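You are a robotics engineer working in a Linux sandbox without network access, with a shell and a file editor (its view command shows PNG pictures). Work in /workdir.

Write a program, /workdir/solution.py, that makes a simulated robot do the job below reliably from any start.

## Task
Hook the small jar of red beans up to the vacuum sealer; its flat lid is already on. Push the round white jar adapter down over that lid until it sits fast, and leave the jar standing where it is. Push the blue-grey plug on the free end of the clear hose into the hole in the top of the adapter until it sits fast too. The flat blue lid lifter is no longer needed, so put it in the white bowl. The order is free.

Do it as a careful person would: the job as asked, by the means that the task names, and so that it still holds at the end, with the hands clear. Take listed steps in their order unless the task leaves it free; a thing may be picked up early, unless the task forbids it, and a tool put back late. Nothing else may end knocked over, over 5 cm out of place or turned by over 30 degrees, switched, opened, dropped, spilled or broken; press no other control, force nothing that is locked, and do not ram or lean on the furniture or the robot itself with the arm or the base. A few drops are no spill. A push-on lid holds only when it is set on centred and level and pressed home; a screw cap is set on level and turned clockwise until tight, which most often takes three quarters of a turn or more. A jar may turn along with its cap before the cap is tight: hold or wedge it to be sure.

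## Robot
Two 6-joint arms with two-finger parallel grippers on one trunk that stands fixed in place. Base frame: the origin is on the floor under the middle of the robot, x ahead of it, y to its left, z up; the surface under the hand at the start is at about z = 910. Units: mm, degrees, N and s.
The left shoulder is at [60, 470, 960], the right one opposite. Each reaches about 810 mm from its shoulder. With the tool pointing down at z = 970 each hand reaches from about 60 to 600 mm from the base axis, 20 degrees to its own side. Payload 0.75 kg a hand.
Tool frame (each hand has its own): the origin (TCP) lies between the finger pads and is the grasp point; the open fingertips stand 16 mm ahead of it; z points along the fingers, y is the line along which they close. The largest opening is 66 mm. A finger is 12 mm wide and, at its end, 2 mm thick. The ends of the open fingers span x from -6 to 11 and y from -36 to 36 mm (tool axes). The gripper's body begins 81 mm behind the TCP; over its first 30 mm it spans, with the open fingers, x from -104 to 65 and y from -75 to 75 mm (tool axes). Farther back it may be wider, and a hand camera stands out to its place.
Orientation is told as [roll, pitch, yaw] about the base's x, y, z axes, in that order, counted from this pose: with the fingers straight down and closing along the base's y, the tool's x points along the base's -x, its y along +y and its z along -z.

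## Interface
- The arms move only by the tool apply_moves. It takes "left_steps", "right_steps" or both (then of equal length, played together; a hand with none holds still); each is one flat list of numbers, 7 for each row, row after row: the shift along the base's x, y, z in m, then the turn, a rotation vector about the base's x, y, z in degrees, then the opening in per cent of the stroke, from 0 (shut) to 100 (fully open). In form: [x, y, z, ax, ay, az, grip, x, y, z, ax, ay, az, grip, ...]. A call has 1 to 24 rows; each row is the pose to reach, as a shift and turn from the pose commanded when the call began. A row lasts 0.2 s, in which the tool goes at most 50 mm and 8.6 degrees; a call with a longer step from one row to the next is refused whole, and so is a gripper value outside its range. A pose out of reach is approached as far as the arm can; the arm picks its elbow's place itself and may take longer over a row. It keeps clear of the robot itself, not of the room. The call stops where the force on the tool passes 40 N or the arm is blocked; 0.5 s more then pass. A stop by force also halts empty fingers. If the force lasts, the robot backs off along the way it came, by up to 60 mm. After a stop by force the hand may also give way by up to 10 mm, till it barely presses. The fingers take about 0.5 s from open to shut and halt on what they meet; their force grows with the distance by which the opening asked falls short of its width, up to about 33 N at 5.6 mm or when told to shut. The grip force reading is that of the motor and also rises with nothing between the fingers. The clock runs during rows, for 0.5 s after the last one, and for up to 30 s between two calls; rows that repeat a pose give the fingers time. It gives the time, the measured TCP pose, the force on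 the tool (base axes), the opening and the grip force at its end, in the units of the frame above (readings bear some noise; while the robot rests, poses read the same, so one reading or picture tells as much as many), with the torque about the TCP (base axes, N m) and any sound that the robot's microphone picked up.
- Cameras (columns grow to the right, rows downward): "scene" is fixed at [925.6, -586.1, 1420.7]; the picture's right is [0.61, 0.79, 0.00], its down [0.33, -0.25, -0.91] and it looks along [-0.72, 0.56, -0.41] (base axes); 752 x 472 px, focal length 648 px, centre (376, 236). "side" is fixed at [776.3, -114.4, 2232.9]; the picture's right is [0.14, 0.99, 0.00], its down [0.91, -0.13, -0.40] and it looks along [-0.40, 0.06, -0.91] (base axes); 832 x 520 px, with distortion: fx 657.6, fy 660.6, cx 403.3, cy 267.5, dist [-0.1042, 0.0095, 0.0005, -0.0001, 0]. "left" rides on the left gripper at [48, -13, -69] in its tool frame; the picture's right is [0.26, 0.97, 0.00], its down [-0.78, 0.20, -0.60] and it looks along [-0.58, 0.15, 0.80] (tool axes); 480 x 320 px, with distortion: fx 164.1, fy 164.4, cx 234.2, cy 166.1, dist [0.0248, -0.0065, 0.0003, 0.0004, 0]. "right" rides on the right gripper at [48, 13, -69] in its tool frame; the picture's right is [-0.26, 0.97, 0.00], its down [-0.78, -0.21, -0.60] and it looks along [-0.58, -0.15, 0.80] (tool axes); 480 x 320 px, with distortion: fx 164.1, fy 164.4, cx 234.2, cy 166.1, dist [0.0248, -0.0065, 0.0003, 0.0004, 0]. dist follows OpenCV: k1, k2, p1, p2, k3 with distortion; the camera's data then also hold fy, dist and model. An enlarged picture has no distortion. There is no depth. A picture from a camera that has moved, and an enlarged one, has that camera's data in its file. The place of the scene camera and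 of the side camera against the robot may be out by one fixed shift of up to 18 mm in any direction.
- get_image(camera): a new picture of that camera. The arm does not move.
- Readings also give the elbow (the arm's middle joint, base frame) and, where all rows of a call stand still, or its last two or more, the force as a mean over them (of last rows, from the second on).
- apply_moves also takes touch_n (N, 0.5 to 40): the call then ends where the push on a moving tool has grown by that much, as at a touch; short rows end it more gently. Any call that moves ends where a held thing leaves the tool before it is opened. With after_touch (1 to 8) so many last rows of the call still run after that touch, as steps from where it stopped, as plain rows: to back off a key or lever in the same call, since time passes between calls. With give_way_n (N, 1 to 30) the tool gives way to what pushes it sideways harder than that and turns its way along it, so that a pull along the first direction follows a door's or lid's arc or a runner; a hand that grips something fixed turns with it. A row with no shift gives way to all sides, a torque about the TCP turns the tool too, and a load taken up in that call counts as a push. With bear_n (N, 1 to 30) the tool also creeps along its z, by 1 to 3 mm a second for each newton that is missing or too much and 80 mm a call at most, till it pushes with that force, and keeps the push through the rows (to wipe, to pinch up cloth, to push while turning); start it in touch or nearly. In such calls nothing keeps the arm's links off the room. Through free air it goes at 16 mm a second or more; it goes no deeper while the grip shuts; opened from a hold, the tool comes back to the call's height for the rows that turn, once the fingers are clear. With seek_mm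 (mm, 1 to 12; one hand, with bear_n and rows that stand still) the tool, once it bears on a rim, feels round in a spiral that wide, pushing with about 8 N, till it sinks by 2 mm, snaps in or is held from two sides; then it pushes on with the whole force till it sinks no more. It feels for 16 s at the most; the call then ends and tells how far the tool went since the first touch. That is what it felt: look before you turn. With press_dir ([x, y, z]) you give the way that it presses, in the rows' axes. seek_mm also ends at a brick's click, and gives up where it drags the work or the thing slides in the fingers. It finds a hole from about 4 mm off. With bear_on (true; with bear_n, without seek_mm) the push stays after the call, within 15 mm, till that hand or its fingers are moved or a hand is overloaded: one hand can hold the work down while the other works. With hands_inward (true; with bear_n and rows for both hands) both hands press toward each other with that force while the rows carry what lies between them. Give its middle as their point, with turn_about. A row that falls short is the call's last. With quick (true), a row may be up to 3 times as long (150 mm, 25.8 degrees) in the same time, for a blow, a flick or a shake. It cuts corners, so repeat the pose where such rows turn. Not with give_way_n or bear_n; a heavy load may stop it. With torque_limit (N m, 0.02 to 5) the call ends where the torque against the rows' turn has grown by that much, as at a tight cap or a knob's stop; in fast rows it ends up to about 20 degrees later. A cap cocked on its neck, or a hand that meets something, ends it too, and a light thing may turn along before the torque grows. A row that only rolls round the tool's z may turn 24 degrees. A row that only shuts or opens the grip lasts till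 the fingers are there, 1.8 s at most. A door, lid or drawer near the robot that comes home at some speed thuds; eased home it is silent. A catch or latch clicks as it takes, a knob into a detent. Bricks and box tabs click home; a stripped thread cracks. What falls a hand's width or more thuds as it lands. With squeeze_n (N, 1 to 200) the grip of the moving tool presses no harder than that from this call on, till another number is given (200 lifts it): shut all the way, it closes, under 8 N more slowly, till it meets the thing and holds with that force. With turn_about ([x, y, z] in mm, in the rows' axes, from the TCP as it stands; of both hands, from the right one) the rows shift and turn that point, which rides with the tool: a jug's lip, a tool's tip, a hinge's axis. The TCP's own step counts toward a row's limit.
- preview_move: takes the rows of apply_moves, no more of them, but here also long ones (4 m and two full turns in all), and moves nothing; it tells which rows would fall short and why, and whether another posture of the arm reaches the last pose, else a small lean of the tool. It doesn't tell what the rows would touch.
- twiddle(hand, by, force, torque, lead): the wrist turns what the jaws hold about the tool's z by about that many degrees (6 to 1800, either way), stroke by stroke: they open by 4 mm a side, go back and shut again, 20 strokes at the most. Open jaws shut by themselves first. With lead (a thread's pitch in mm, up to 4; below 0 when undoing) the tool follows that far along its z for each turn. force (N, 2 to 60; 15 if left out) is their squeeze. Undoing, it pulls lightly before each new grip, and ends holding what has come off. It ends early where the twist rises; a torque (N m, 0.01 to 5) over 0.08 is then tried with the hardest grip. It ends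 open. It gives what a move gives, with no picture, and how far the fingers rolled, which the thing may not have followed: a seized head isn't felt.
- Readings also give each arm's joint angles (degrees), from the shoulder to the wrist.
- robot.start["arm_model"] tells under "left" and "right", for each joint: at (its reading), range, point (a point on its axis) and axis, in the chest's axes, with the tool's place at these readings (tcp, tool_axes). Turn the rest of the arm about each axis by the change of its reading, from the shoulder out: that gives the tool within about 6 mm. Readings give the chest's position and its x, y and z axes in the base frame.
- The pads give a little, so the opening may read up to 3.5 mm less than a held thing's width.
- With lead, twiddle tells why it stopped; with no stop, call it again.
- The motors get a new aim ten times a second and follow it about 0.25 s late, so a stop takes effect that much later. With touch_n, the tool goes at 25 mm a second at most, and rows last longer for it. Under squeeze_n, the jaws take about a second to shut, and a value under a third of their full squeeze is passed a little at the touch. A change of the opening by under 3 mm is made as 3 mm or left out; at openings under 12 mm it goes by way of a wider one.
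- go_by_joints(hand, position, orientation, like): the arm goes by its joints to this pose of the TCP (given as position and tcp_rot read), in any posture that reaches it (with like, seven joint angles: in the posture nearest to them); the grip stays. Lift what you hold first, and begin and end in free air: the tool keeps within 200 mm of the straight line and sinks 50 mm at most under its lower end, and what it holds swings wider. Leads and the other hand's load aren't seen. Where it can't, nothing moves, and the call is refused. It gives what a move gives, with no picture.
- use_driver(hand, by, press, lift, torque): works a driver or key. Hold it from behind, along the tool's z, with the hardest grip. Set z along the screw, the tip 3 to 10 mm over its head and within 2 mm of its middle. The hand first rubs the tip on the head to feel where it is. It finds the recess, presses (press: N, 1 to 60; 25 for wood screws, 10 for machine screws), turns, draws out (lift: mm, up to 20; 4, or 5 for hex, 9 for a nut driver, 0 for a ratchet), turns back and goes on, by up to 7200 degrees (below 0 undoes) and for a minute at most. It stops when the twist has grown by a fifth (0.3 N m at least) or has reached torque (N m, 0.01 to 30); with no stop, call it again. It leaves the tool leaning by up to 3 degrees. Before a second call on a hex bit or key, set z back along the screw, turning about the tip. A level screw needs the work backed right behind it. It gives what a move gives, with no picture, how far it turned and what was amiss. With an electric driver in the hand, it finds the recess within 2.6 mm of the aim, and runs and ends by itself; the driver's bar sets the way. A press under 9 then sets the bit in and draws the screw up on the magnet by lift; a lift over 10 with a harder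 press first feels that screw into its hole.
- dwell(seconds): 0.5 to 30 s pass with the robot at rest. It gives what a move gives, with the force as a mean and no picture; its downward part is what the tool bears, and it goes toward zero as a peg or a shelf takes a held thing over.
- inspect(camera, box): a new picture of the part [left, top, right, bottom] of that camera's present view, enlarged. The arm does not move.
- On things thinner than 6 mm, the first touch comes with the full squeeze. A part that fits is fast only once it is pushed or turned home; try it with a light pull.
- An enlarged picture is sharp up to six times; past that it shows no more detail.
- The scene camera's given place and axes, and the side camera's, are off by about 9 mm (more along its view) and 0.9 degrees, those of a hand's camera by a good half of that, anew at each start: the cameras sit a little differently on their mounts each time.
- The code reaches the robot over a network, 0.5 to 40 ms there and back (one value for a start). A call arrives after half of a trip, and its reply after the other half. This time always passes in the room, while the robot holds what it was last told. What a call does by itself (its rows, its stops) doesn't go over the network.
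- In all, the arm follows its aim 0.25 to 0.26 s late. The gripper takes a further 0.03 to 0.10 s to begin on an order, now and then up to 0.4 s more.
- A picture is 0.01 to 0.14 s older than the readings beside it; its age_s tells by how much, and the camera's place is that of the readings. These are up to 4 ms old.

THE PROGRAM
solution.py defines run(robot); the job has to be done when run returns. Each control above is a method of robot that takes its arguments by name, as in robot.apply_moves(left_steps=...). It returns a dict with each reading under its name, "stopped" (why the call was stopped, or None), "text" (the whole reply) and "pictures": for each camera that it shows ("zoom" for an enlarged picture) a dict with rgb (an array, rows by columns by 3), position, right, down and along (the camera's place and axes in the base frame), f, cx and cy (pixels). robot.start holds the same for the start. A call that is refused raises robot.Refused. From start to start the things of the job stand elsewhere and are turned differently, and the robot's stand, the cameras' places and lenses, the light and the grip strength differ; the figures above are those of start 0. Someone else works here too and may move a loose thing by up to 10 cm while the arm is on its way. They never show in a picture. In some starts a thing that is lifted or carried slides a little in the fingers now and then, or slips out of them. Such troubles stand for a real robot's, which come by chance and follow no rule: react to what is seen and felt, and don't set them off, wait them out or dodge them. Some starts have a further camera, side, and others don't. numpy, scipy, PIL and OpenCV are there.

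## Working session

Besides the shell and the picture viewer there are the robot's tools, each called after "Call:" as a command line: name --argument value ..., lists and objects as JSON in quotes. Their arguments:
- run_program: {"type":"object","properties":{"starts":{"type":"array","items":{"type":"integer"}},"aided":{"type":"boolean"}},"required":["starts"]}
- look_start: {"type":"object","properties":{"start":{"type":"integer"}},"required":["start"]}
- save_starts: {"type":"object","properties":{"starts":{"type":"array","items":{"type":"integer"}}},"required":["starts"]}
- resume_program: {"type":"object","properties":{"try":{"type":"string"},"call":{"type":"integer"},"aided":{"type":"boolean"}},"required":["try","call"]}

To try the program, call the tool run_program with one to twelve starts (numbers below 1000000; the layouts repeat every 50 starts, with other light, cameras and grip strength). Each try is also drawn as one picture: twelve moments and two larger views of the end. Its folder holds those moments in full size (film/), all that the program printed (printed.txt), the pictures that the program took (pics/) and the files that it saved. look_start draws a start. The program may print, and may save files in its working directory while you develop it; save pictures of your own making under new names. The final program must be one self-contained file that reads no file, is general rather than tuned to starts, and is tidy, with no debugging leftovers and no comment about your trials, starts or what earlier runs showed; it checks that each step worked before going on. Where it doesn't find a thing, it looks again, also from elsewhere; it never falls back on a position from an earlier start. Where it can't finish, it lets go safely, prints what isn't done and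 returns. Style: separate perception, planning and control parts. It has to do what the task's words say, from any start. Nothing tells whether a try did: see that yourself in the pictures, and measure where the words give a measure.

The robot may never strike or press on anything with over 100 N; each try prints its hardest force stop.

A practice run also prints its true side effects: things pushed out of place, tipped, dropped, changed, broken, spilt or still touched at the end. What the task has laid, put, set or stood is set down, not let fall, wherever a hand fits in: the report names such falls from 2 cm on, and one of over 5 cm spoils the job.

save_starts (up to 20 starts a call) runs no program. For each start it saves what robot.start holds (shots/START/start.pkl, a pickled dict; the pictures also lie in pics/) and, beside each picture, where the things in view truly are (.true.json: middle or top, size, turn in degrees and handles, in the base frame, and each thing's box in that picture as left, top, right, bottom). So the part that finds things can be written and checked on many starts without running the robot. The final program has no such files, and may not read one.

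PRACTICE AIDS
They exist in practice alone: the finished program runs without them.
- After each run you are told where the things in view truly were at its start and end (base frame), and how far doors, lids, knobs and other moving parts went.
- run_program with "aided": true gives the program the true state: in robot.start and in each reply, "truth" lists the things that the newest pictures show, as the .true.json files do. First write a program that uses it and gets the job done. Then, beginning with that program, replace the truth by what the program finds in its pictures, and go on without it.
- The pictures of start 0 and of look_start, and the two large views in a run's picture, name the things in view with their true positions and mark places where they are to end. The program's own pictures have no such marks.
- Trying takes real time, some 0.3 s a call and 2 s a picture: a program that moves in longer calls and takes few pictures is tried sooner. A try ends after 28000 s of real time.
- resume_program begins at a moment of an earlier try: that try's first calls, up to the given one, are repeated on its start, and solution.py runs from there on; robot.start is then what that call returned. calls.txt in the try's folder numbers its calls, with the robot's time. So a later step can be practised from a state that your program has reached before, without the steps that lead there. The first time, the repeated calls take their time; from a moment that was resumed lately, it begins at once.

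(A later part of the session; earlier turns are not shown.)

View /workdir/view/m.png

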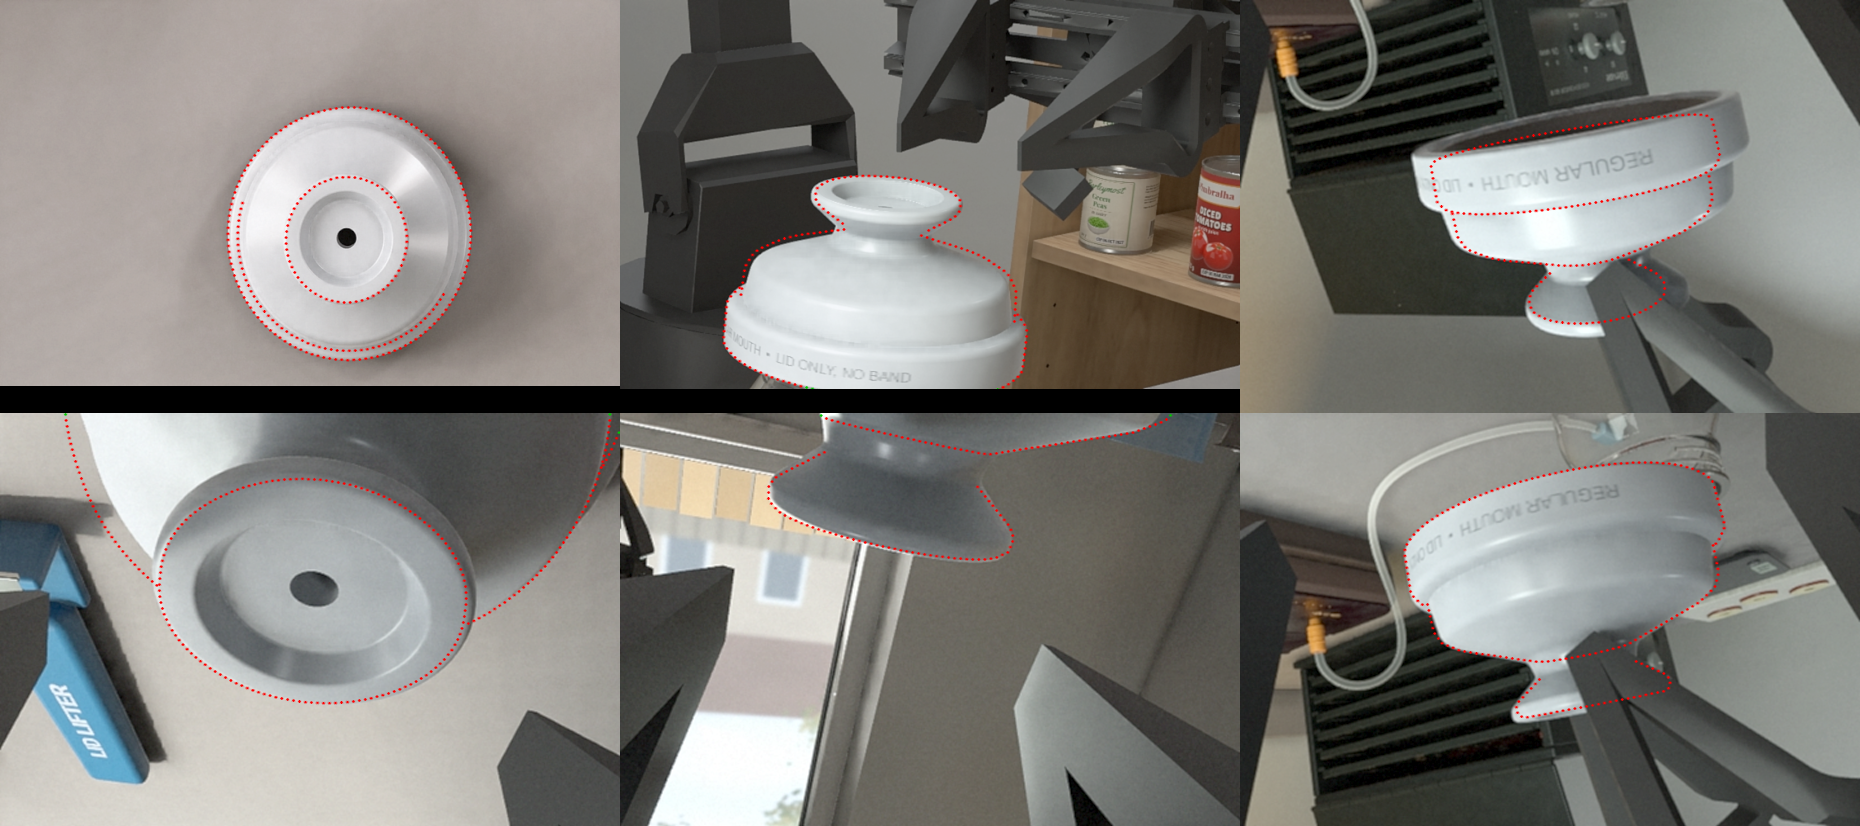

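```bash
cd /workdir && ls -la . src exp tools runs && wc -l src/* exp/* tools/*
```

```text
.:
total 52
drwxr-xr-x 10 agent agent 4096 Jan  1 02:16 .
drwxr-xr-x 22 root  root  4096 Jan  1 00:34 ..
drwxr-xr-x  2 agent agent 4096 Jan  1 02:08 exp
drwxr-xr-x  2 agent agent 4096 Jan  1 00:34 pics
drwxr-xr-x 13 agent agent 4096 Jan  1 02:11 runs
drwxr-xr-x 52 agent agent 4096 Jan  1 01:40 shots
-rw-r--r--  1 agent agent 7378 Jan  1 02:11 solution.py
drwxr-xr-x  2 agent agent 4096 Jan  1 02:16 src
drwxr-xr-x  3 agent agent 4096 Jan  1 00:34 start0
drwxr-xr-x  2 agent agent 4096 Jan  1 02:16 tools
drwxr-xr-x  2 agent agent 4096 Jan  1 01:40 view

exp:
total 48
drwxr-xr-x  2 agent agent 4096 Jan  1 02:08 .
drwxr-xr-x 10 agent agent 4096 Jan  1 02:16 ..
-rw-r--r--  1 agent agent  913 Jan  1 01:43 e1.py
-rw-r--r--  1 agent agent 1456 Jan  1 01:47 e2.py
-rw-r--r--  1 agent agent 1091 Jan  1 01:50 e3.py
-rw-r--r--  1 agent agent 1527 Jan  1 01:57 e4.py
-rw-r--r--  1 agent agent  773 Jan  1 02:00 e5.py
-rw-r--r--  1 agent agent  465 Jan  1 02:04 e6.py
-rw-r--r--  1 agent agent 1001 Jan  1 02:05 e7.py
-rw-r--r--  1 agent agent  470 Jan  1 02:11 e8.py
-rw-r--r--  1 agent agent 6908 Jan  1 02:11 lib.py

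runs:
total 52
drwxr-xr-x 13 agent agent 4096 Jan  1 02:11 .
drwxr-xr-x 10 agent agent 4096 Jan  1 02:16 ..
drwxr-xr-x  4 agent agent 4096 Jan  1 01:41 004_start6
drwxr-xr-x  4 agent agent 4096 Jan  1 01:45 005_start31
drwxr-xr-x  4 agent agent 4096 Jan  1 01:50 006_start5
drwxr-xr-x  4 agent agent 4096 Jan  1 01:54 007_start31
drwxr-xr-x  4 agent agent 4096 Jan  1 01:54 007_start5
drwxr-xr-x  4 agent agent 4096 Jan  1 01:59 008_start31
drwxr-xr-x  4 agent agent 4096 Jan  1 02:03 009_start31
drwxr-xr-x  4 agent agent 4096 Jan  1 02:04 010_start19
drwxr-xr-x  4 agent agent 4096 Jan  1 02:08 011_start31
drwxr-xr-x  4 agent agent 4096 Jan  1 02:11 012_start31
drwxr-xr-x  4 agent agent 4096 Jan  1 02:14 013_start31

src:
total 32
drwxr-xr-x  2 agent agent  4096 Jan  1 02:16 .
drwxr-xr-x 10 agent agent  4096 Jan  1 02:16 ..
-rw-r--r--  1 agent agent  1803 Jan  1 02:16 p0_geom.py
-rw-r--r--  1 agent agent 12589 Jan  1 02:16 p1_fit.py
-rw-r--r--  1 agent agent   912 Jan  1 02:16 p2_models.py

tools:
total 32
drwxr-xr-x  2 agent agent 4096 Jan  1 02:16 .
drwxr-xr-x 10 agent agent 4096 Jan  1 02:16 ..
-rw-r--r--  1 agent agent 1443 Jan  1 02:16 dev.py
-rw-r--r--  1 agent agent  917 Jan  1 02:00 gl.py
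-rw-r--r--  1 agent agent  573 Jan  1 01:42 grid.py
-rw-r--r--  1 agent agent 1091 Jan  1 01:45 kin.py
-rw-r--r--  1 agent agent  632 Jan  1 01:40 mont.py
-rw-r--r--  1 agent agent  806 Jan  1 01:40 overview.py
   72 src/p0_geom.py
  244 src/p1_fit.py
   26 src/p2_models.py
   16 exp/e1.py
   24 exp/e2.py
   21 exp/e3.py
   25 exp/e4.py
   13 exp/e5.py
    9 exp/e6.py
   17 exp/e7.py
    7 exp/e8.py
  126 exp/lib.py
   24 tools/dev.py
   15 tools/gl.py
   11 tools/grid.py
   23 tools/kin.py
   12 tools/mont.py
   16 tools/overview.py
  701 total
```

```bash
cd /workdir && cat src/p0_geom.py src/p1_fit.py src/p2_models.py tools/dev.py /tmp/a.py
```

```text
import cv2
import numpy as np
from scipy.spatial.transform import Rotation

UP = np.array([0.0, 0.0, 1.0])
TABLE = 910.0


# ---------------------------------------------------------------- geometry

def unit(v):
    v = np.asarray(v, float)
    return v / max(np.linalg.norm(v), 1e-12)


def turn(vector):
    """Rotation matrix of a rotation vector in degrees."""
    return Rotation.from_rotvec(np.asarray(vector, float), degrees=True).as_matrix()


def turn_vector(matrix):
    return Rotation.from_matrix(matrix).as_rotvec(degrees=True)


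def turn_between(a, b):
    """Smallest rotation that takes direction a to direction b."""
    return turn(unit(np.cross(a, b)) * angle_between(a, b))


def angle_between(a, b):
    return np.degrees(np.arctan2(np.linalg.norm(np.cross(a, b)), np.dot(a, b)))


def level(heading):
    """Horizontal unit vector with this heading in degrees."""
    return np.array([np.cos(np.radians(heading)), np.sin(np.radians(heading)), 0.0])


def heading_of(v):
    return np.degrees(np.arctan2(v[1], v[0]))


def flat(v):
    return np.array([v[0], v[1], 0.0])


def norm(v):
    return float(np.linalg.norm(v))


class Pose:
    """A rigid placement: origin p and axes R."""

    def __init__(self, p=(0, 0, 0), R=None):
        self.p = np.array(p, float)
        self.R = np.eye(3) if R is None else np.array(R, float)

    def __mul__(self, other):
        return Pose(self.at(other.p), self.R @ other.R)

    def at(self, points):
        return np.asarray(points, float) @ self.R.T + self.p

    def inverse(self):
        return Pose(-self.R.T @ self.p, self.R.T)

    def moved(self, shift, rotation=None):
        return Pose(self.p + shift, self.R if rotation is None else turn(rotation) @ self.R)

    @property
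    def axis(self):
        return self.R[:, 2]


# ------------------------------------------------- perception: contour fitting

class View:
    """An undistorted picture with its camera."""

    def __init__(self, picture, pose=None):
        self.rgb = picture["rgb"]
        self.f, self.centre = picture["f"], np.array([picture["cx"], picture["cy"]])
        self.pose = pose or Pose(picture["position"], Rotation.from_matrix(np.column_stack(
            [picture["right"], picture["down"], picture["along"]])).as_matrix())
        self.size = np.array(self.rgb.shape[1::-1])
        self.hidden = np.zeros(self.rgb.shape[:2], np.uint8)
        self.light = np.log(self.rgb.astype(np.float32) + 12)
        self._edge_maps = {}

    def project(self, points):
        local = (np.asarray(points, float) - self.pose.p) @ self.pose.R
        return self.centre + self.f * local[..., :2] / np.maximum(local[..., 2:], 1.0)

    def depth(self, points):
        return (np.asarray(points, float) - self.pose.p) @ self.pose.axis

    def ray(self, pixel):
        return unit(self.pose.R @ np.append((np.asarray(pixel) - self.centre) / self.f, 1))

    def on_plane(self, pixel, height):
        ray = self.ray(pixel)
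        return self.pose.p + ray * (height - self.pose.p[2]) / min(ray[2], -1e-3)

    def shows(self, pixels):
        """Which pixels lie in the picture and are not covered."""
        inside = np.all((pixels > 2) & (pixels < self.size - 3), axis=-1)
        at = np.clip(pixels, 0, self.size - 1).astype(int)
        return inside & (self.hidden[at[..., 1], at[..., 0]] == 0)

    def cover(self, points, margin=3):
        """Marks the convex solid with these corners as hiding what lies behind it."""
        points = points[self.depth(points) > 3]
        if len(points) > 2:
            hull = cv2.convexHull(np.clip(self.project(points), -2e4, 2e4).astype(np.int32))
            cv2.fillConvexPoly(self.hidden, hull, 1)
            cv2.polylines(self.hidden, [hull], True, 1, 2 * margin)

    def sample(self, image, pixels):
        pixels = pixels.astype(np.float32)
        return cv2.remap(image, pixels[..., 0], pixels[..., 1], cv2.INTER_LINEAR,
                         borderMode=cv2.BORDER_REPLICATE)

    def edge_maps(self, cue, blur):
        """Edge evidence for 16 directions of the outward normal, widened to about blur pixels."""
        if (cue, blur) not in self._edge_maps:
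            smooth = cv2.GaussianBlur(self.light, (0, 0), 0.6 + 0.25 * blur)
            gy, gx = np.gradient(smooth, axis=(0, 1))
            maps = []
            for k in range(16):
                c, s = np.float32(np.cos(k * np.pi / 8)), np.float32(np.sin(k * np.pi / 8))
                found = edge_evidence(c * gx + s * gy, c * gy - s * gx, cue)
                found = cv2.dilate(found, np.ones((blur | 1, blur | 1), np.uint8))
                found -= 0.8 * cv2.blur(found, (6 * blur + 7,) * 2)
                found[self.hidden > 0] = 0.08
                maps.append(np.pad(found[1:-1, 1:-1], 1, constant_values=0.08))
            self._edge_maps[cue, blur] = np.array(maps)
        return self._edge_maps[cue, blur]


def edge_strength(slope, cue):
    """How well a colour slope (outward, per pixel) suits a thing with this look."""
    if cue == "dark":
        return slope.mean(-1)
    if cue == "blue":
        return 3.0 * (slope[..., 0] - slope[..., 2]) + 0.15 * np.abs(slope.mean(-1))
    return np.sqrt(np.mean(slope ** 2, axis=-1))


def edge_evidence(across, along, cue):
    """0 to 1: a clear edge that runs in the expected direction."""
    strength = edge_strength(across, cue) - 1.5 * np.abs(edge_strength(along, cue))
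    strength = np.maximum(strength - 0.002, 0)
    return strength / (strength + 0.012)


class Part:
    """A convex piece of a thing. Its outline counts where keep(points, camera) holds."""

    def __init__(self, corners, cue="any", keep=None, solid=True, weight=1.0):
        self.corners = np.asarray(corners, float)
        self.cue, self.keep, self.solid, self.weight = cue, keep, solid, weight
        self.height = self.corners[:, 2].mean()


def lathe(profile, count=72):
    """Corners of the solid of revolution through these (radius, height) pairs."""
    angles = np.linspace(0, 2 * np.pi, count, endpoint=False)
    return np.concatenate([np.column_stack([r * np.cos(angles), r * np.sin(angles), np.full(count, z)])
                           for r, z in profile])


class Outline:
    """Points on the visible contours of a model (parts stacked along its z) in one view."""

    def __init__(self, view, model, pose, spacing=4.0):
        eye = pose.inverse().at(view.pose.p)
        hulls, pieces = [], []
        for part in model:
            corners = pose.at(part.corners)
            pixels = view.project(corners)
            order = cv2.convexHull(pixels.astype(np.float32), returnPoints=False)[:, 0]
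            hulls.append(pixels[order])
            if len(order) < 3 or view.depth(corners).min() < 5:
                pieces.append((np.zeros((0, 3)), np.zeros((0, 2))))
            else:
                pieces.append(self._walk(part.corners[order], pixels[order], view.depth(corners[order]), spacing))
        points, normals, cues, weights, owners = [], [], [], [], []
        for index, (part, (local, normal)) in enumerate(zip(model, pieces)):
            pixels = view.project(pose.at(local))
            seen = np.ones(len(local), bool) if part.keep is None else part.keep(local, eye)
            for other, hull in zip(model, hulls):
                if other.solid and other is not part and (other.height - part.height) * (eye[2] - part.height) > 0:
                    seen &= ~self._inside(hull, pixels)
            points.append(local[seen])
            normals.append(normal[seen])
            cues += [part.cue] * seen.sum()
            weights += [part.weight] * seen.sum()
            owners += [index] * seen.sum()
        self.points = pose.at(np.concatenate(points))
        self.normals, self.cues = np.concatenate(normals), np.array(cues)
        self.weights, self.owners = np.array(weights), np.array(owners)
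        self.pixels = view.project(self.points)

    @staticmethod
    def _walk(corners, pixels, depths, spacing):
        sides = np.roll(pixels, -1, 0) - pixels
        lengths = np.linalg.norm(sides, axis=1) + 1e-9
        ends = np.cumsum(lengths)
        count = int(np.clip(ends[-1] / spacing, 12, 400))
        steps = (np.arange(count) + 0.5) * ends[-1] / count
        side = np.searchsorted(ends, steps)
        share = 1 - (ends[side] - steps) / lengths[side]
        after = (side + 1) % len(corners)
        share = (share / depths[after] / (share / depths[after] + (1 - share) / depths[side]))[:, None]
        normals = sides[side, ::-1] * [1, -1] / lengths[side, None]
        return corners[side] * (1 - share) + corners[after] * share, normals

    @staticmethod
    def _inside(hull, pixels):
        sides = np.roll(hull, -1, 0) - hull
        normals = sides[:, ::-1] * [1, -1] / (np.linalg.norm(sides, axis=1)[:, None] + 1e-9)
        return np.all(pixels @ normals.T - np.sum(hull * normals, axis=1) < 1.0, axis=1)


def rate_shifts(view, model, pose, shifts, blur):
    """Edge evidence for the model at each of these shifts from its pose."""
    outline = Outline(view, model, pose)
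    if len(outline.points) < 8:
        return np.zeros(len(shifts))
    pick = np.unique(np.linspace(0, len(outline.points) - 1, 140).astype(int))
    bins = np.round(np.arctan2(outline.normals[pick, 1], outline.normals[pick, 0]) * 8 / np.pi).astype(int) % 16
    pixels = np.clip(np.round(view.project(outline.points[pick] + shifts[:, None])), 0, view.size - 1).astype(int)
    total = np.zeros(len(shifts))
    for cue in set(outline.cues[pick]):
        of = outline.cues[pick] == cue
        total += view.edge_maps(cue, blur)[bins[of], pixels[:, of, 1], pixels[:, of, 0]] @ outline.weights[pick][of]
    return total / outline.weights[pick].sum()


def edge_profiles(view, outline, reach):
    """Edge evidence and strength along each contour point's normal, every half pixel."""
    offsets = np.arange(-reach - 0.5, reach + 0.6, 0.5)
    smooth = cv2.GaussianBlur(view.light, (0, 0), 0.8)
    centres = outline.pixels[:, None] + offsets[None, :, None] * outline.normals[:, None]
    tangents = outline.normals[:, None, ::-1] * [1, -1]
    strips = [view.sample(smooth, centres + k * tangents) for k in (-1.5, 0, 1.5)]
    mean = sum(strips) / 3
    across, along = mean[:, 2:] - mean[:, :-2], (strips[2] - strips[0])[:, 1:-1] / 3
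    evidence, strength = np.zeros(across.shape[:2]), np.zeros(across.shape[:2])
    for cue in set(outline.cues):
        of = outline.cues == cue
        evidence[of] = edge_evidence(across[of], along[of], cue)
        strength[of] = edge_strength(across[of] * np.exp(mean[of, 1:-1].mean(-1, keepdims=True) / 1.5), cue)
    return offsets[1:-1], evidence * view.shows(centres[:, 1:-1]), strength


class Fit:
    """A fitted pose, the share of its outline that lies on edges and the share that is in view."""

    def __init__(self, pose, support=0.0, seen=0.0, spread=None):
        self.pose, self.support, self.seen, self.spread = pose, support, seen, spread


def refine(view, model, pose, prior, sigmas, reach=6.0):
    """Pulls the model onto the nearby edges; sigmas (mm and degrees, model axes) tie it to the prior."""
    axes = np.kron(np.eye(2), prior.R)
    stiffness = axes @ np.diag(1 / np.square(sigmas)) @ axes.T
    fit = Fit(pose)
    for tolerance in np.array([0.6, 0.45, 0.3, 0.2, 0.12, 0.1]) * reach + 0.3:
        outline = Outline(view, model, pose)
        seen = view.shows(outline.pixels)
        if seen.sum() < 12:
            return Fit(pose)
        offsets, evidence, strength = edge_profiles(view, outline, int(2.5 * tolerance) + 2)
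        left, middle, right = strength[:, :-2], strength[:, 1:-1], strength[:, 2:]
        peaks = evidence[:, 1:-1] * ((middle >= left) & (middle > right)) * seen[:, None]
        places = offsets[1:-1] + 0.25 * np.clip((right - left) / np.maximum(2 * middle - left - right, 1e-9), -1, 1)
        arms = outline.points - pose.p
        nudges = [np.broadcast_to(e, arms.shape) for e in np.eye(3)] + [np.radians(np.cross(e, arms)) for e in np.eye(3)]
        slopes = np.column_stack([np.sum((view.project(outline.points + 0.01 * n) - outline.pixels) * outline.normals, 1)
                                  for n in nudges]) / 0.01
        drift = np.concatenate([pose.p - prior.p, turn_vector(pose.R @ prior.R.T)])
        step, rows = np.zeros(6), np.arange(len(arms))
        for _ in range(5):
            likeness = peaks * np.exp(-0.5 * ((places - (slopes @ step)[:, None]) / tolerance) ** 2)
            best = likeness.argmax(1)
            weights = likeness[rows, best] * outline.weights * 0.3 / tolerance ** 2
            information = slopes.T @ (slopes * weights[:, None]) + stiffness
            step = np.linalg.solve(information, slopes.T @ (weights * places[rows, best]) - stiffness @ drift)
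        pose = pose.moved(step[:3], step[3:])
        support = np.minimum(likeness[rows, best] / 0.5, 1) @ outline.weights / outline.weights[seen].sum()
        fit = Fit(pose, support, seen.mean(), np.linalg.inv(information))
    return fit


def locate(view, model, priors, sigmas, across, deep, tries=3):
    """Best fit within `across` mm sideways and `deep` mm along the line of sight of any prior pose."""
    sight = priors[0].p - view.pose.p
    pixel = norm(sight) / view.f
    blur = int(np.clip(across / pixel / 18, 2, 5))
    side = unit(np.cross(sight, view.pose.R[:, 1]))
    steps = np.arange(-across, across + 1e-6, max(blur * pixel, across / 25))
    extent = max(np.ptp(np.concatenate([part.corners for part in model]), axis=0)) / 2
    depths = np.linspace(-deep, deep, 1 + 2 * min(int(deep * extent / norm(sight) / (blur * pixel) + 0.5), 5))
    a, b, c = (g.reshape(-1, 1) for g in np.meshgrid(steps, steps, depths - depths.mean()))
    shifts = a * side + b * np.cross(unit(sight), side) + c * unit(sight)
    rated = np.array([rate_shifts(view, model, prior, shifts, blur) for prior in priors])
    best = Fit(priors[0])
    for _ in range(tries):
        which, index = np.unravel_index(rated.argmax(), rated.shape)
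        start = priors[which].moved(shifts[index])
        fit = refine(view, model, start, priors[which], sigmas, reach=3.0 + blur)
        if fit.support * min(fit.seen + 0.3, 1) > best.support * min(best.seen + 0.3, 1):
            best = fit
        rated[which, np.hypot(a - a[index], b - b[index])[:, 0] < 2 * blur * pixel] = -1
    return best


# --------------------------------------------------- perception: thing models

def above(height):
    return lambda points, eye: points[:, 2] > height


def seen_in_recess(points, eye):
    """Whether a point on the floor of the adapter's recess shows over the rim."""
    if eye[2] < KNOB_TOP + 1:
        return np.zeros(len(points), bool)
    at_rim = points + (eye - points) * (KNOB_TOP - points[:, 2:]) / (eye[2] - points[:, 2:])
    return np.hypot(at_rim[:, 0], at_rim[:, 1]) < 16.0


KNOB_TOP, RECESS_FLOOR = 52.0, 46.5
SKIRT=[(44, 0), (45, 1), (45, 12), (43.5, 14)]
BODY=[(41, 14), (40.5, 24), (39, 27), (35,29.5), (14, 37)]
KNOB=[(11.5, 41), (20.5, 47.5), (21.5, 49), (21.3, 51), (20, 52)]
ADAPTER = [
    Part(lathe(SKIRT)),
    Part(lathe(BODY), keep=above(15)),
    Part(lathe(KNOB), keep=above(42)),
    Part(lathe([(3.5, RECESS_FLOOR)], 36), "dark", seen_in_recess, solid=False, weight=3.0),
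]
import glob,pickle,sys,os,json,time
for f in sorted(glob.glob('/workdir/src/p*.py')): exec(compile(open(f).read(),f,'exec'))
np.set_printoptions(precision=2,suppress=True,linewidth=200)
_L={}
def log(run):
    if run not in _L: _L[run]=pickle.load(open(glob.glob(f'/workdir/runs/{run}*/log.pkl')[0],'rb'))
    return _L[run]
def entry(run,n): return [e for e in log(run) if e['n']==n][0]
def draw(view,items,sc=1.0,text='',crop=None,gain=1):
    im=cv2.resize(view.rgb[...,::-1],None,fx=sc,fy=sc,interpolation=cv2.INTER_CUBIC if sc>=1 else cv2.INTER_AREA)
    if gain!=1: im=(255*(im/255.)**(1/gain)).astype('u1')
    for model,pose,*col in items:
        o=Outline(view,model,pose,spacing=6/sc)
        for p,s in zip(o.pixels,view.shows(o.pixels)):
            q=(p+.5)*sc-.5
            if abs(q).max()<5000: cv2.circle(im,(int(q[0]*16),int(q[1]*16)),12,(col[0] if col else (0,0,255)) if s else (0,200,0),-1,cv2.LINE_AA,4)
    if crop is not None: im=im[int(crop[1]*sc):int(crop[3]*sc),int(crop[0]*sc):int(crop[2]*sc)].copy()
    cv2.putText(im,text,(3,13),0,0.42,(0,0,0),3); cv2.putText(im,text,(3,13),0,0.42,(0,255,255),1)
    return im
def sheet(ims,cols,name='m'):
    h=max(i.shape[0] for i in ims);w=max(i.shape[1] for i in ims)
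    M=np.zeros(((len(ims)+cols-1)//cols*h,cols*w,3),np.uint8)
    for k,i in enumerate(ims): M[k//cols*h:k//cols*h+i.shape[0],k%cols*w:k%cols*w+i.shape[1]]=i
    cv2.imwrite(f'/workdir/view/{name}.png',M)
exec(open('/workdir/tools/dev.py').read())
ims=[]
for run,n in (('004',5),('012',19),('008',24),('008',7),('012',20),('008',21)):
    if run=='004':
        c=pickle.load(open('runs/004_start6/log.pkl','rb'))[4]['pictures']['zoom']; p=np.array([477,-65,910.])
    else:
        e=entry(run,n); c=e['r']['pictures']['zoom']; p=np.array(e['truth']['jar sealer adapter']['centre'])-[0,0,26]
    v=View(c); t=time.time()
    d=norm(p-v.pose.p)
    f=locate(v,ADAPTER,[Pose(p)],[15,15,15,4,4,.01],25,15)
    print(run,n,f.pose.p-p,turn_vector(f.pose.R),f.support,f.seen,time.time()-t)
    ims.append(draw(v,[(ADAPTER,f.pose)],620/v.size[0],gain=1.4))
sheet(ims,3)
```

```bash
cd /workdir && cat exp/lib.py
```

```text
import numpy as np, pickle, cv2
from scipy.spatial.transform import Rotation as Rot
R0=np.diag([-1.,1,-1])
SH={'left':np.array([60,470,960.]),'right':np.array([60,-470,960.])}
def unit(v): v=np.asarray(v,float); return v/np.linalg.norm(v)
def rotv(v): return Rot.from_rotvec(np.asarray(v,float),degrees=True).as_matrix()
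def rvec(R): return Rot.from_matrix(R).as_rotvec(degrees=True)
def toolR(heading,tilt,roll=0):
    return rotv([0,0,heading])@rotv([0,-tilt,0])@R0@rotv([0,0,roll])
def head(hand,p):
    d=np.asarray(p,float)-SH[hand]; return np.degrees(np.arctan2(d[1],d[0]))
def proj(c,p):
    d=np.asarray(p,float)-c['position']; z=d@c['along']
    return np.array([c['cx']+c['f']*(d@c['right'])/z, c['cy']+c['f']*(d@c['down'])/z]),z

L1,L2,LT=306.,300.,200.
PLAY=np.array([.12,1.0,.3])
def joints(h,p,R):
    w=p-LT*R[:,2]-SH[h]; r=np.hypot(w[0],w[1]); D=min(np.linalg.norm(w),L1+L2-1e-3)
    az=np.arctan2(w[1],w[0]); up=np.arctan2(w[2],r)+np.arccos((L1**2+D**2-L2**2)/(2*L1*D))
    bend=np.arccos((L1**2+L2**2-D**2)/(2*L1*L2))
    out=np.array([np.cos(az),np.sin(az),0]); side=np.cross(out,[0,0,1])
    elbow=SH[h]+L1*(out*np.cos(up)+np.array([0,0,np.sin(up)]))
    return np.degrees([az,up,bend]),[(np.array([0,0,1.]),SH[h]),(side,SH[h]),(side,elbow)]
class Arm:
    def __init__(s,b,h): s.b=b; s.h=h; s.slack=np.zeros(3)
    def pose(s): return s.b.pose(s.h)
    def glide(s,p,R=None,mm=30,deg=6,tag='',hold=1,quiet=False,comp=True,**kw):
        p0,Q=s.pose(); R=Q if R is None else R; p=np.asarray(p,float)
        dr=rvec(R@Q.T); n=int(np.ceil(max(np.linalg.norm(p-p0)/mm,np.linalg.norm(dr)/deg,1)))
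        q=q0=joints(s.h,p0,Q)[0]; sl=s.slack.copy(); poses=[]
        for k in range(1,n+1):
            pk,Rk=p0+(p-p0)*k/n,rotv(dr*k/n)@Q
            qn,axes=joints(s.h,pk,Rk); d=qn-q; q=qn
            if comp: sl=np.where(d>0.04,np.maximum(sl,.75*PLAY),np.where(d<-0.04,np.minimum(sl,-.75*PLAY),sl))
            for (ax,pt),an in list(zip(axes,sl-s.slack))[::-1]:
                T=rotv(ax*an); pk=pt+T@(pk-pt); Rk=T@Rk
            poses.append((pk,Rk))
        full=[]; lp,lR=p0,Q
        for pk,Rk in poses:
            m=int(np.ceil(max(np.linalg.norm(pk-lp)/48,np.linalg.norm(rvec(Rk@lR.T))/8.3,1e-6)))
            full+=[(lp+(pk-lp)*k/m,rotv(rvec(Rk@lR.T)*k/m)@lR) for k in range(1,m+1)]; lp,lR=pk,Rk
        full+=[full[-1]]*hold; bp,bR=p0,Q
        for i in range(0,len(full),24):
            part=full[i:i+24]
            rows=[float(x) for pk,Rk in part for x in [*((pk-bp)/1000),*rvec(Rk@bR.T),s.b.grip[s.h]]]
            r=s.b.call('apply_moves',tag,**{s.h+'_steps':rows},**kw); bp,bR=part[-1]
            if r['stopped']: break
        qa=joints(s.h,*s.pose())[0]
        s.slack=np.zeros(3) if r['stopped'] else np.clip(sl+q-qa,-PLAY,PLAY)
        if not quiet: s.b.show(s.h,r,tag+' err %s %s'%(np.round(s.pose()[0]-p,1),np.round(rvec(s.pose()[1]@R.T),1)))
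        return r
    def goto(s,p,R=None,tol=1.5,it=4,**kw):
        R=s.pose()[1] if R is None else R
        for i in range(it):
            r=s.glide(p,R,**kw); a,A=s.pose(); e=np.linalg.norm(a-p)
            if r['stopped'] or e>25 or (e<tol and np.linalg.norm(rvec(A@R.T))<1): break
        return r
class Bot:
    def __init__(s,robot):
        s.r=robot; s.st=dict(robot.start); s.log=[]; s.truth={}; s.n=0
        s.grip={h:(100 if s.st[h+'_opening']>60 else 0) for h in SH}
        s.cam={k:v for k,v in robot.start['pictures'].items()}
        s._t(robot.start)
    def _t(s,r):
        for t in r.get('truth',[]):
            if 'centre' in t: s.truth[t['name']]=t
    def call(s,name,tag='',**kw):
        r=getattr(s.r,name)(**kw); s.n+=1
        s._t(r)
        for k,v in r.items():
            if k.startswith(('left_','right_')): s.st[k]=v
        s.log.append(dict(n=s.n,name=name,tag=tag,kw=kw,r=r,st={k:v for k,v in s.st.items() if k.startswith(('left_','right_'))},truth=dict(s.truth)))
        return r
    def pose(s,h):
        return np.array(s.st[h+'_position']),Rot.from_euler('xyz',s.st[h+'_tcp_rot'],degrees=True).as_matrix()@R0
    def show(s,h,r,tag=''):
        extra=[l for l in r['text'].split('\n') if not l.startswith(('left_','right_','chest','time_s','left joints','right joints'))]
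        print(s.n,tag,'t',r.get('time_s'),s.st[h+'_position'],'tilt %.1f'%np.degrees(np.arccos(-s.pose(h)[1][2,2])),'F',s.st[h+'_ft_force'],'op',s.st[h+'_opening'],s.st[h+'_finger_force'],[x[:330] for x in extra if not x.startswith('stops so')])
    def step(s,h,dp,dr=(0,0,0),mm=35,deg=7,hold=1,tag='',quiet=False,**kw):
        dp=np.asarray(dp,float); dr=np.asarray(dr,float)
        n=max(1,int(np.ceil(max(np.linalg.norm(dp)/mm,np.linalg.norm(dr)/deg))))
        done=0
        while done<n:
            m=min(n-done,24-hold)
            rows=[[*(dp*k/n/1000),*(dr*k/n),s.grip[h]] for k in range(1,m+1)]
            done+=m
            if done==n: rows+=[rows[-1]]*hold
            r=s.call('apply_moves',tag,**{h+'_steps':[float(x) for row in rows for x in row]},**kw)
            if r['stopped']: break
        if not quiet: s.show(h,r,tag)
        return r
    def goto(s,h,p,R=None,tol=1.0,it=3,tag='',**kw):
        for i in range(it):
            q,Q=s.pose(h)
            dp=np.asarray(p)-q; dr=rvec(R@Q.T) if R is not None else np.zeros(3)
            if i and np.linalg.norm(dp)<tol and np.linalg.norm(dr)<0.7: break
            r=s.step(h,dp,dr,tag=tag+' err %s'%np.round(dp,1),**kw)
            if r['stopped']: break
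        return r
    def setgrip(s,h,g,rows=3,**kw):
        s.grip[h]=g
        r=s.call('apply_moves','grip',**{h+'_steps':[0,0,0,0,0,0,g]*rows},**kw); s.show(h,r,'grip'); return r
    def camera(s,cam):
        c=dict(s.cam[cam] if cam in s.cam else s.cam.setdefault(cam,s.pic(cam)))
        if cam in SH:
            p,R=s.pose(cam); sg=-1 if cam=='left' else 1
            c['position']=p+R@[48,13*sg,-69]; c['right']=R@[-.26*sg,.97,0]; c['down']=R@[-.78,-.205*sg,-.6]; c['along']=R@[-.58,-.15*sg,.8]
        return c
    def zoom(s,cam,p,rad,tag=''):
        c=s.camera(cam); uv,z=proj(c,p); H,W=c['rgb'].shape[:2]
        hh=min(max(rad*c['f']/z,H/12),H/2); hw=hh*W/H
        u=np.clip(uv[0],hw,W-hw); v=np.clip(uv[1],hh,H-hh)
        r=s.call('inspect',tag,camera=cam,box=[int(u-hw),int(v-hh),int(u+hw),int(v+hh)]); return r['pictures']['zoom']
    def pic(s,cam,tag=''): return s.call('get_image',tag,camera=cam)['pictures'][cam]
    def T(s,name):
        k=[n for n in s.truth if n==name][0]; return np.array(s.truth[k]['centre'])
    def pt(s,*names):
        for n in names: t=s.truth[n]; print('   truth',n[-7:],t['centre'],t.get('yaw'),t.get('tilt'),t.get('foot_top_z'))
    def save(s): pickle.dump(s.log,open('log.pkl','wb'))
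PAD=0
AD,JAR,LID,PLUG,LIFT,BOWL='jar sealer adapter','sealed bean jar','sealed bean jar lid','grey hose plug','lid lifter','used dish'
def run(robot):
    b=Bot(robot)
    try: main(b)
    finally: b.save(); print(' '*PAD)
```

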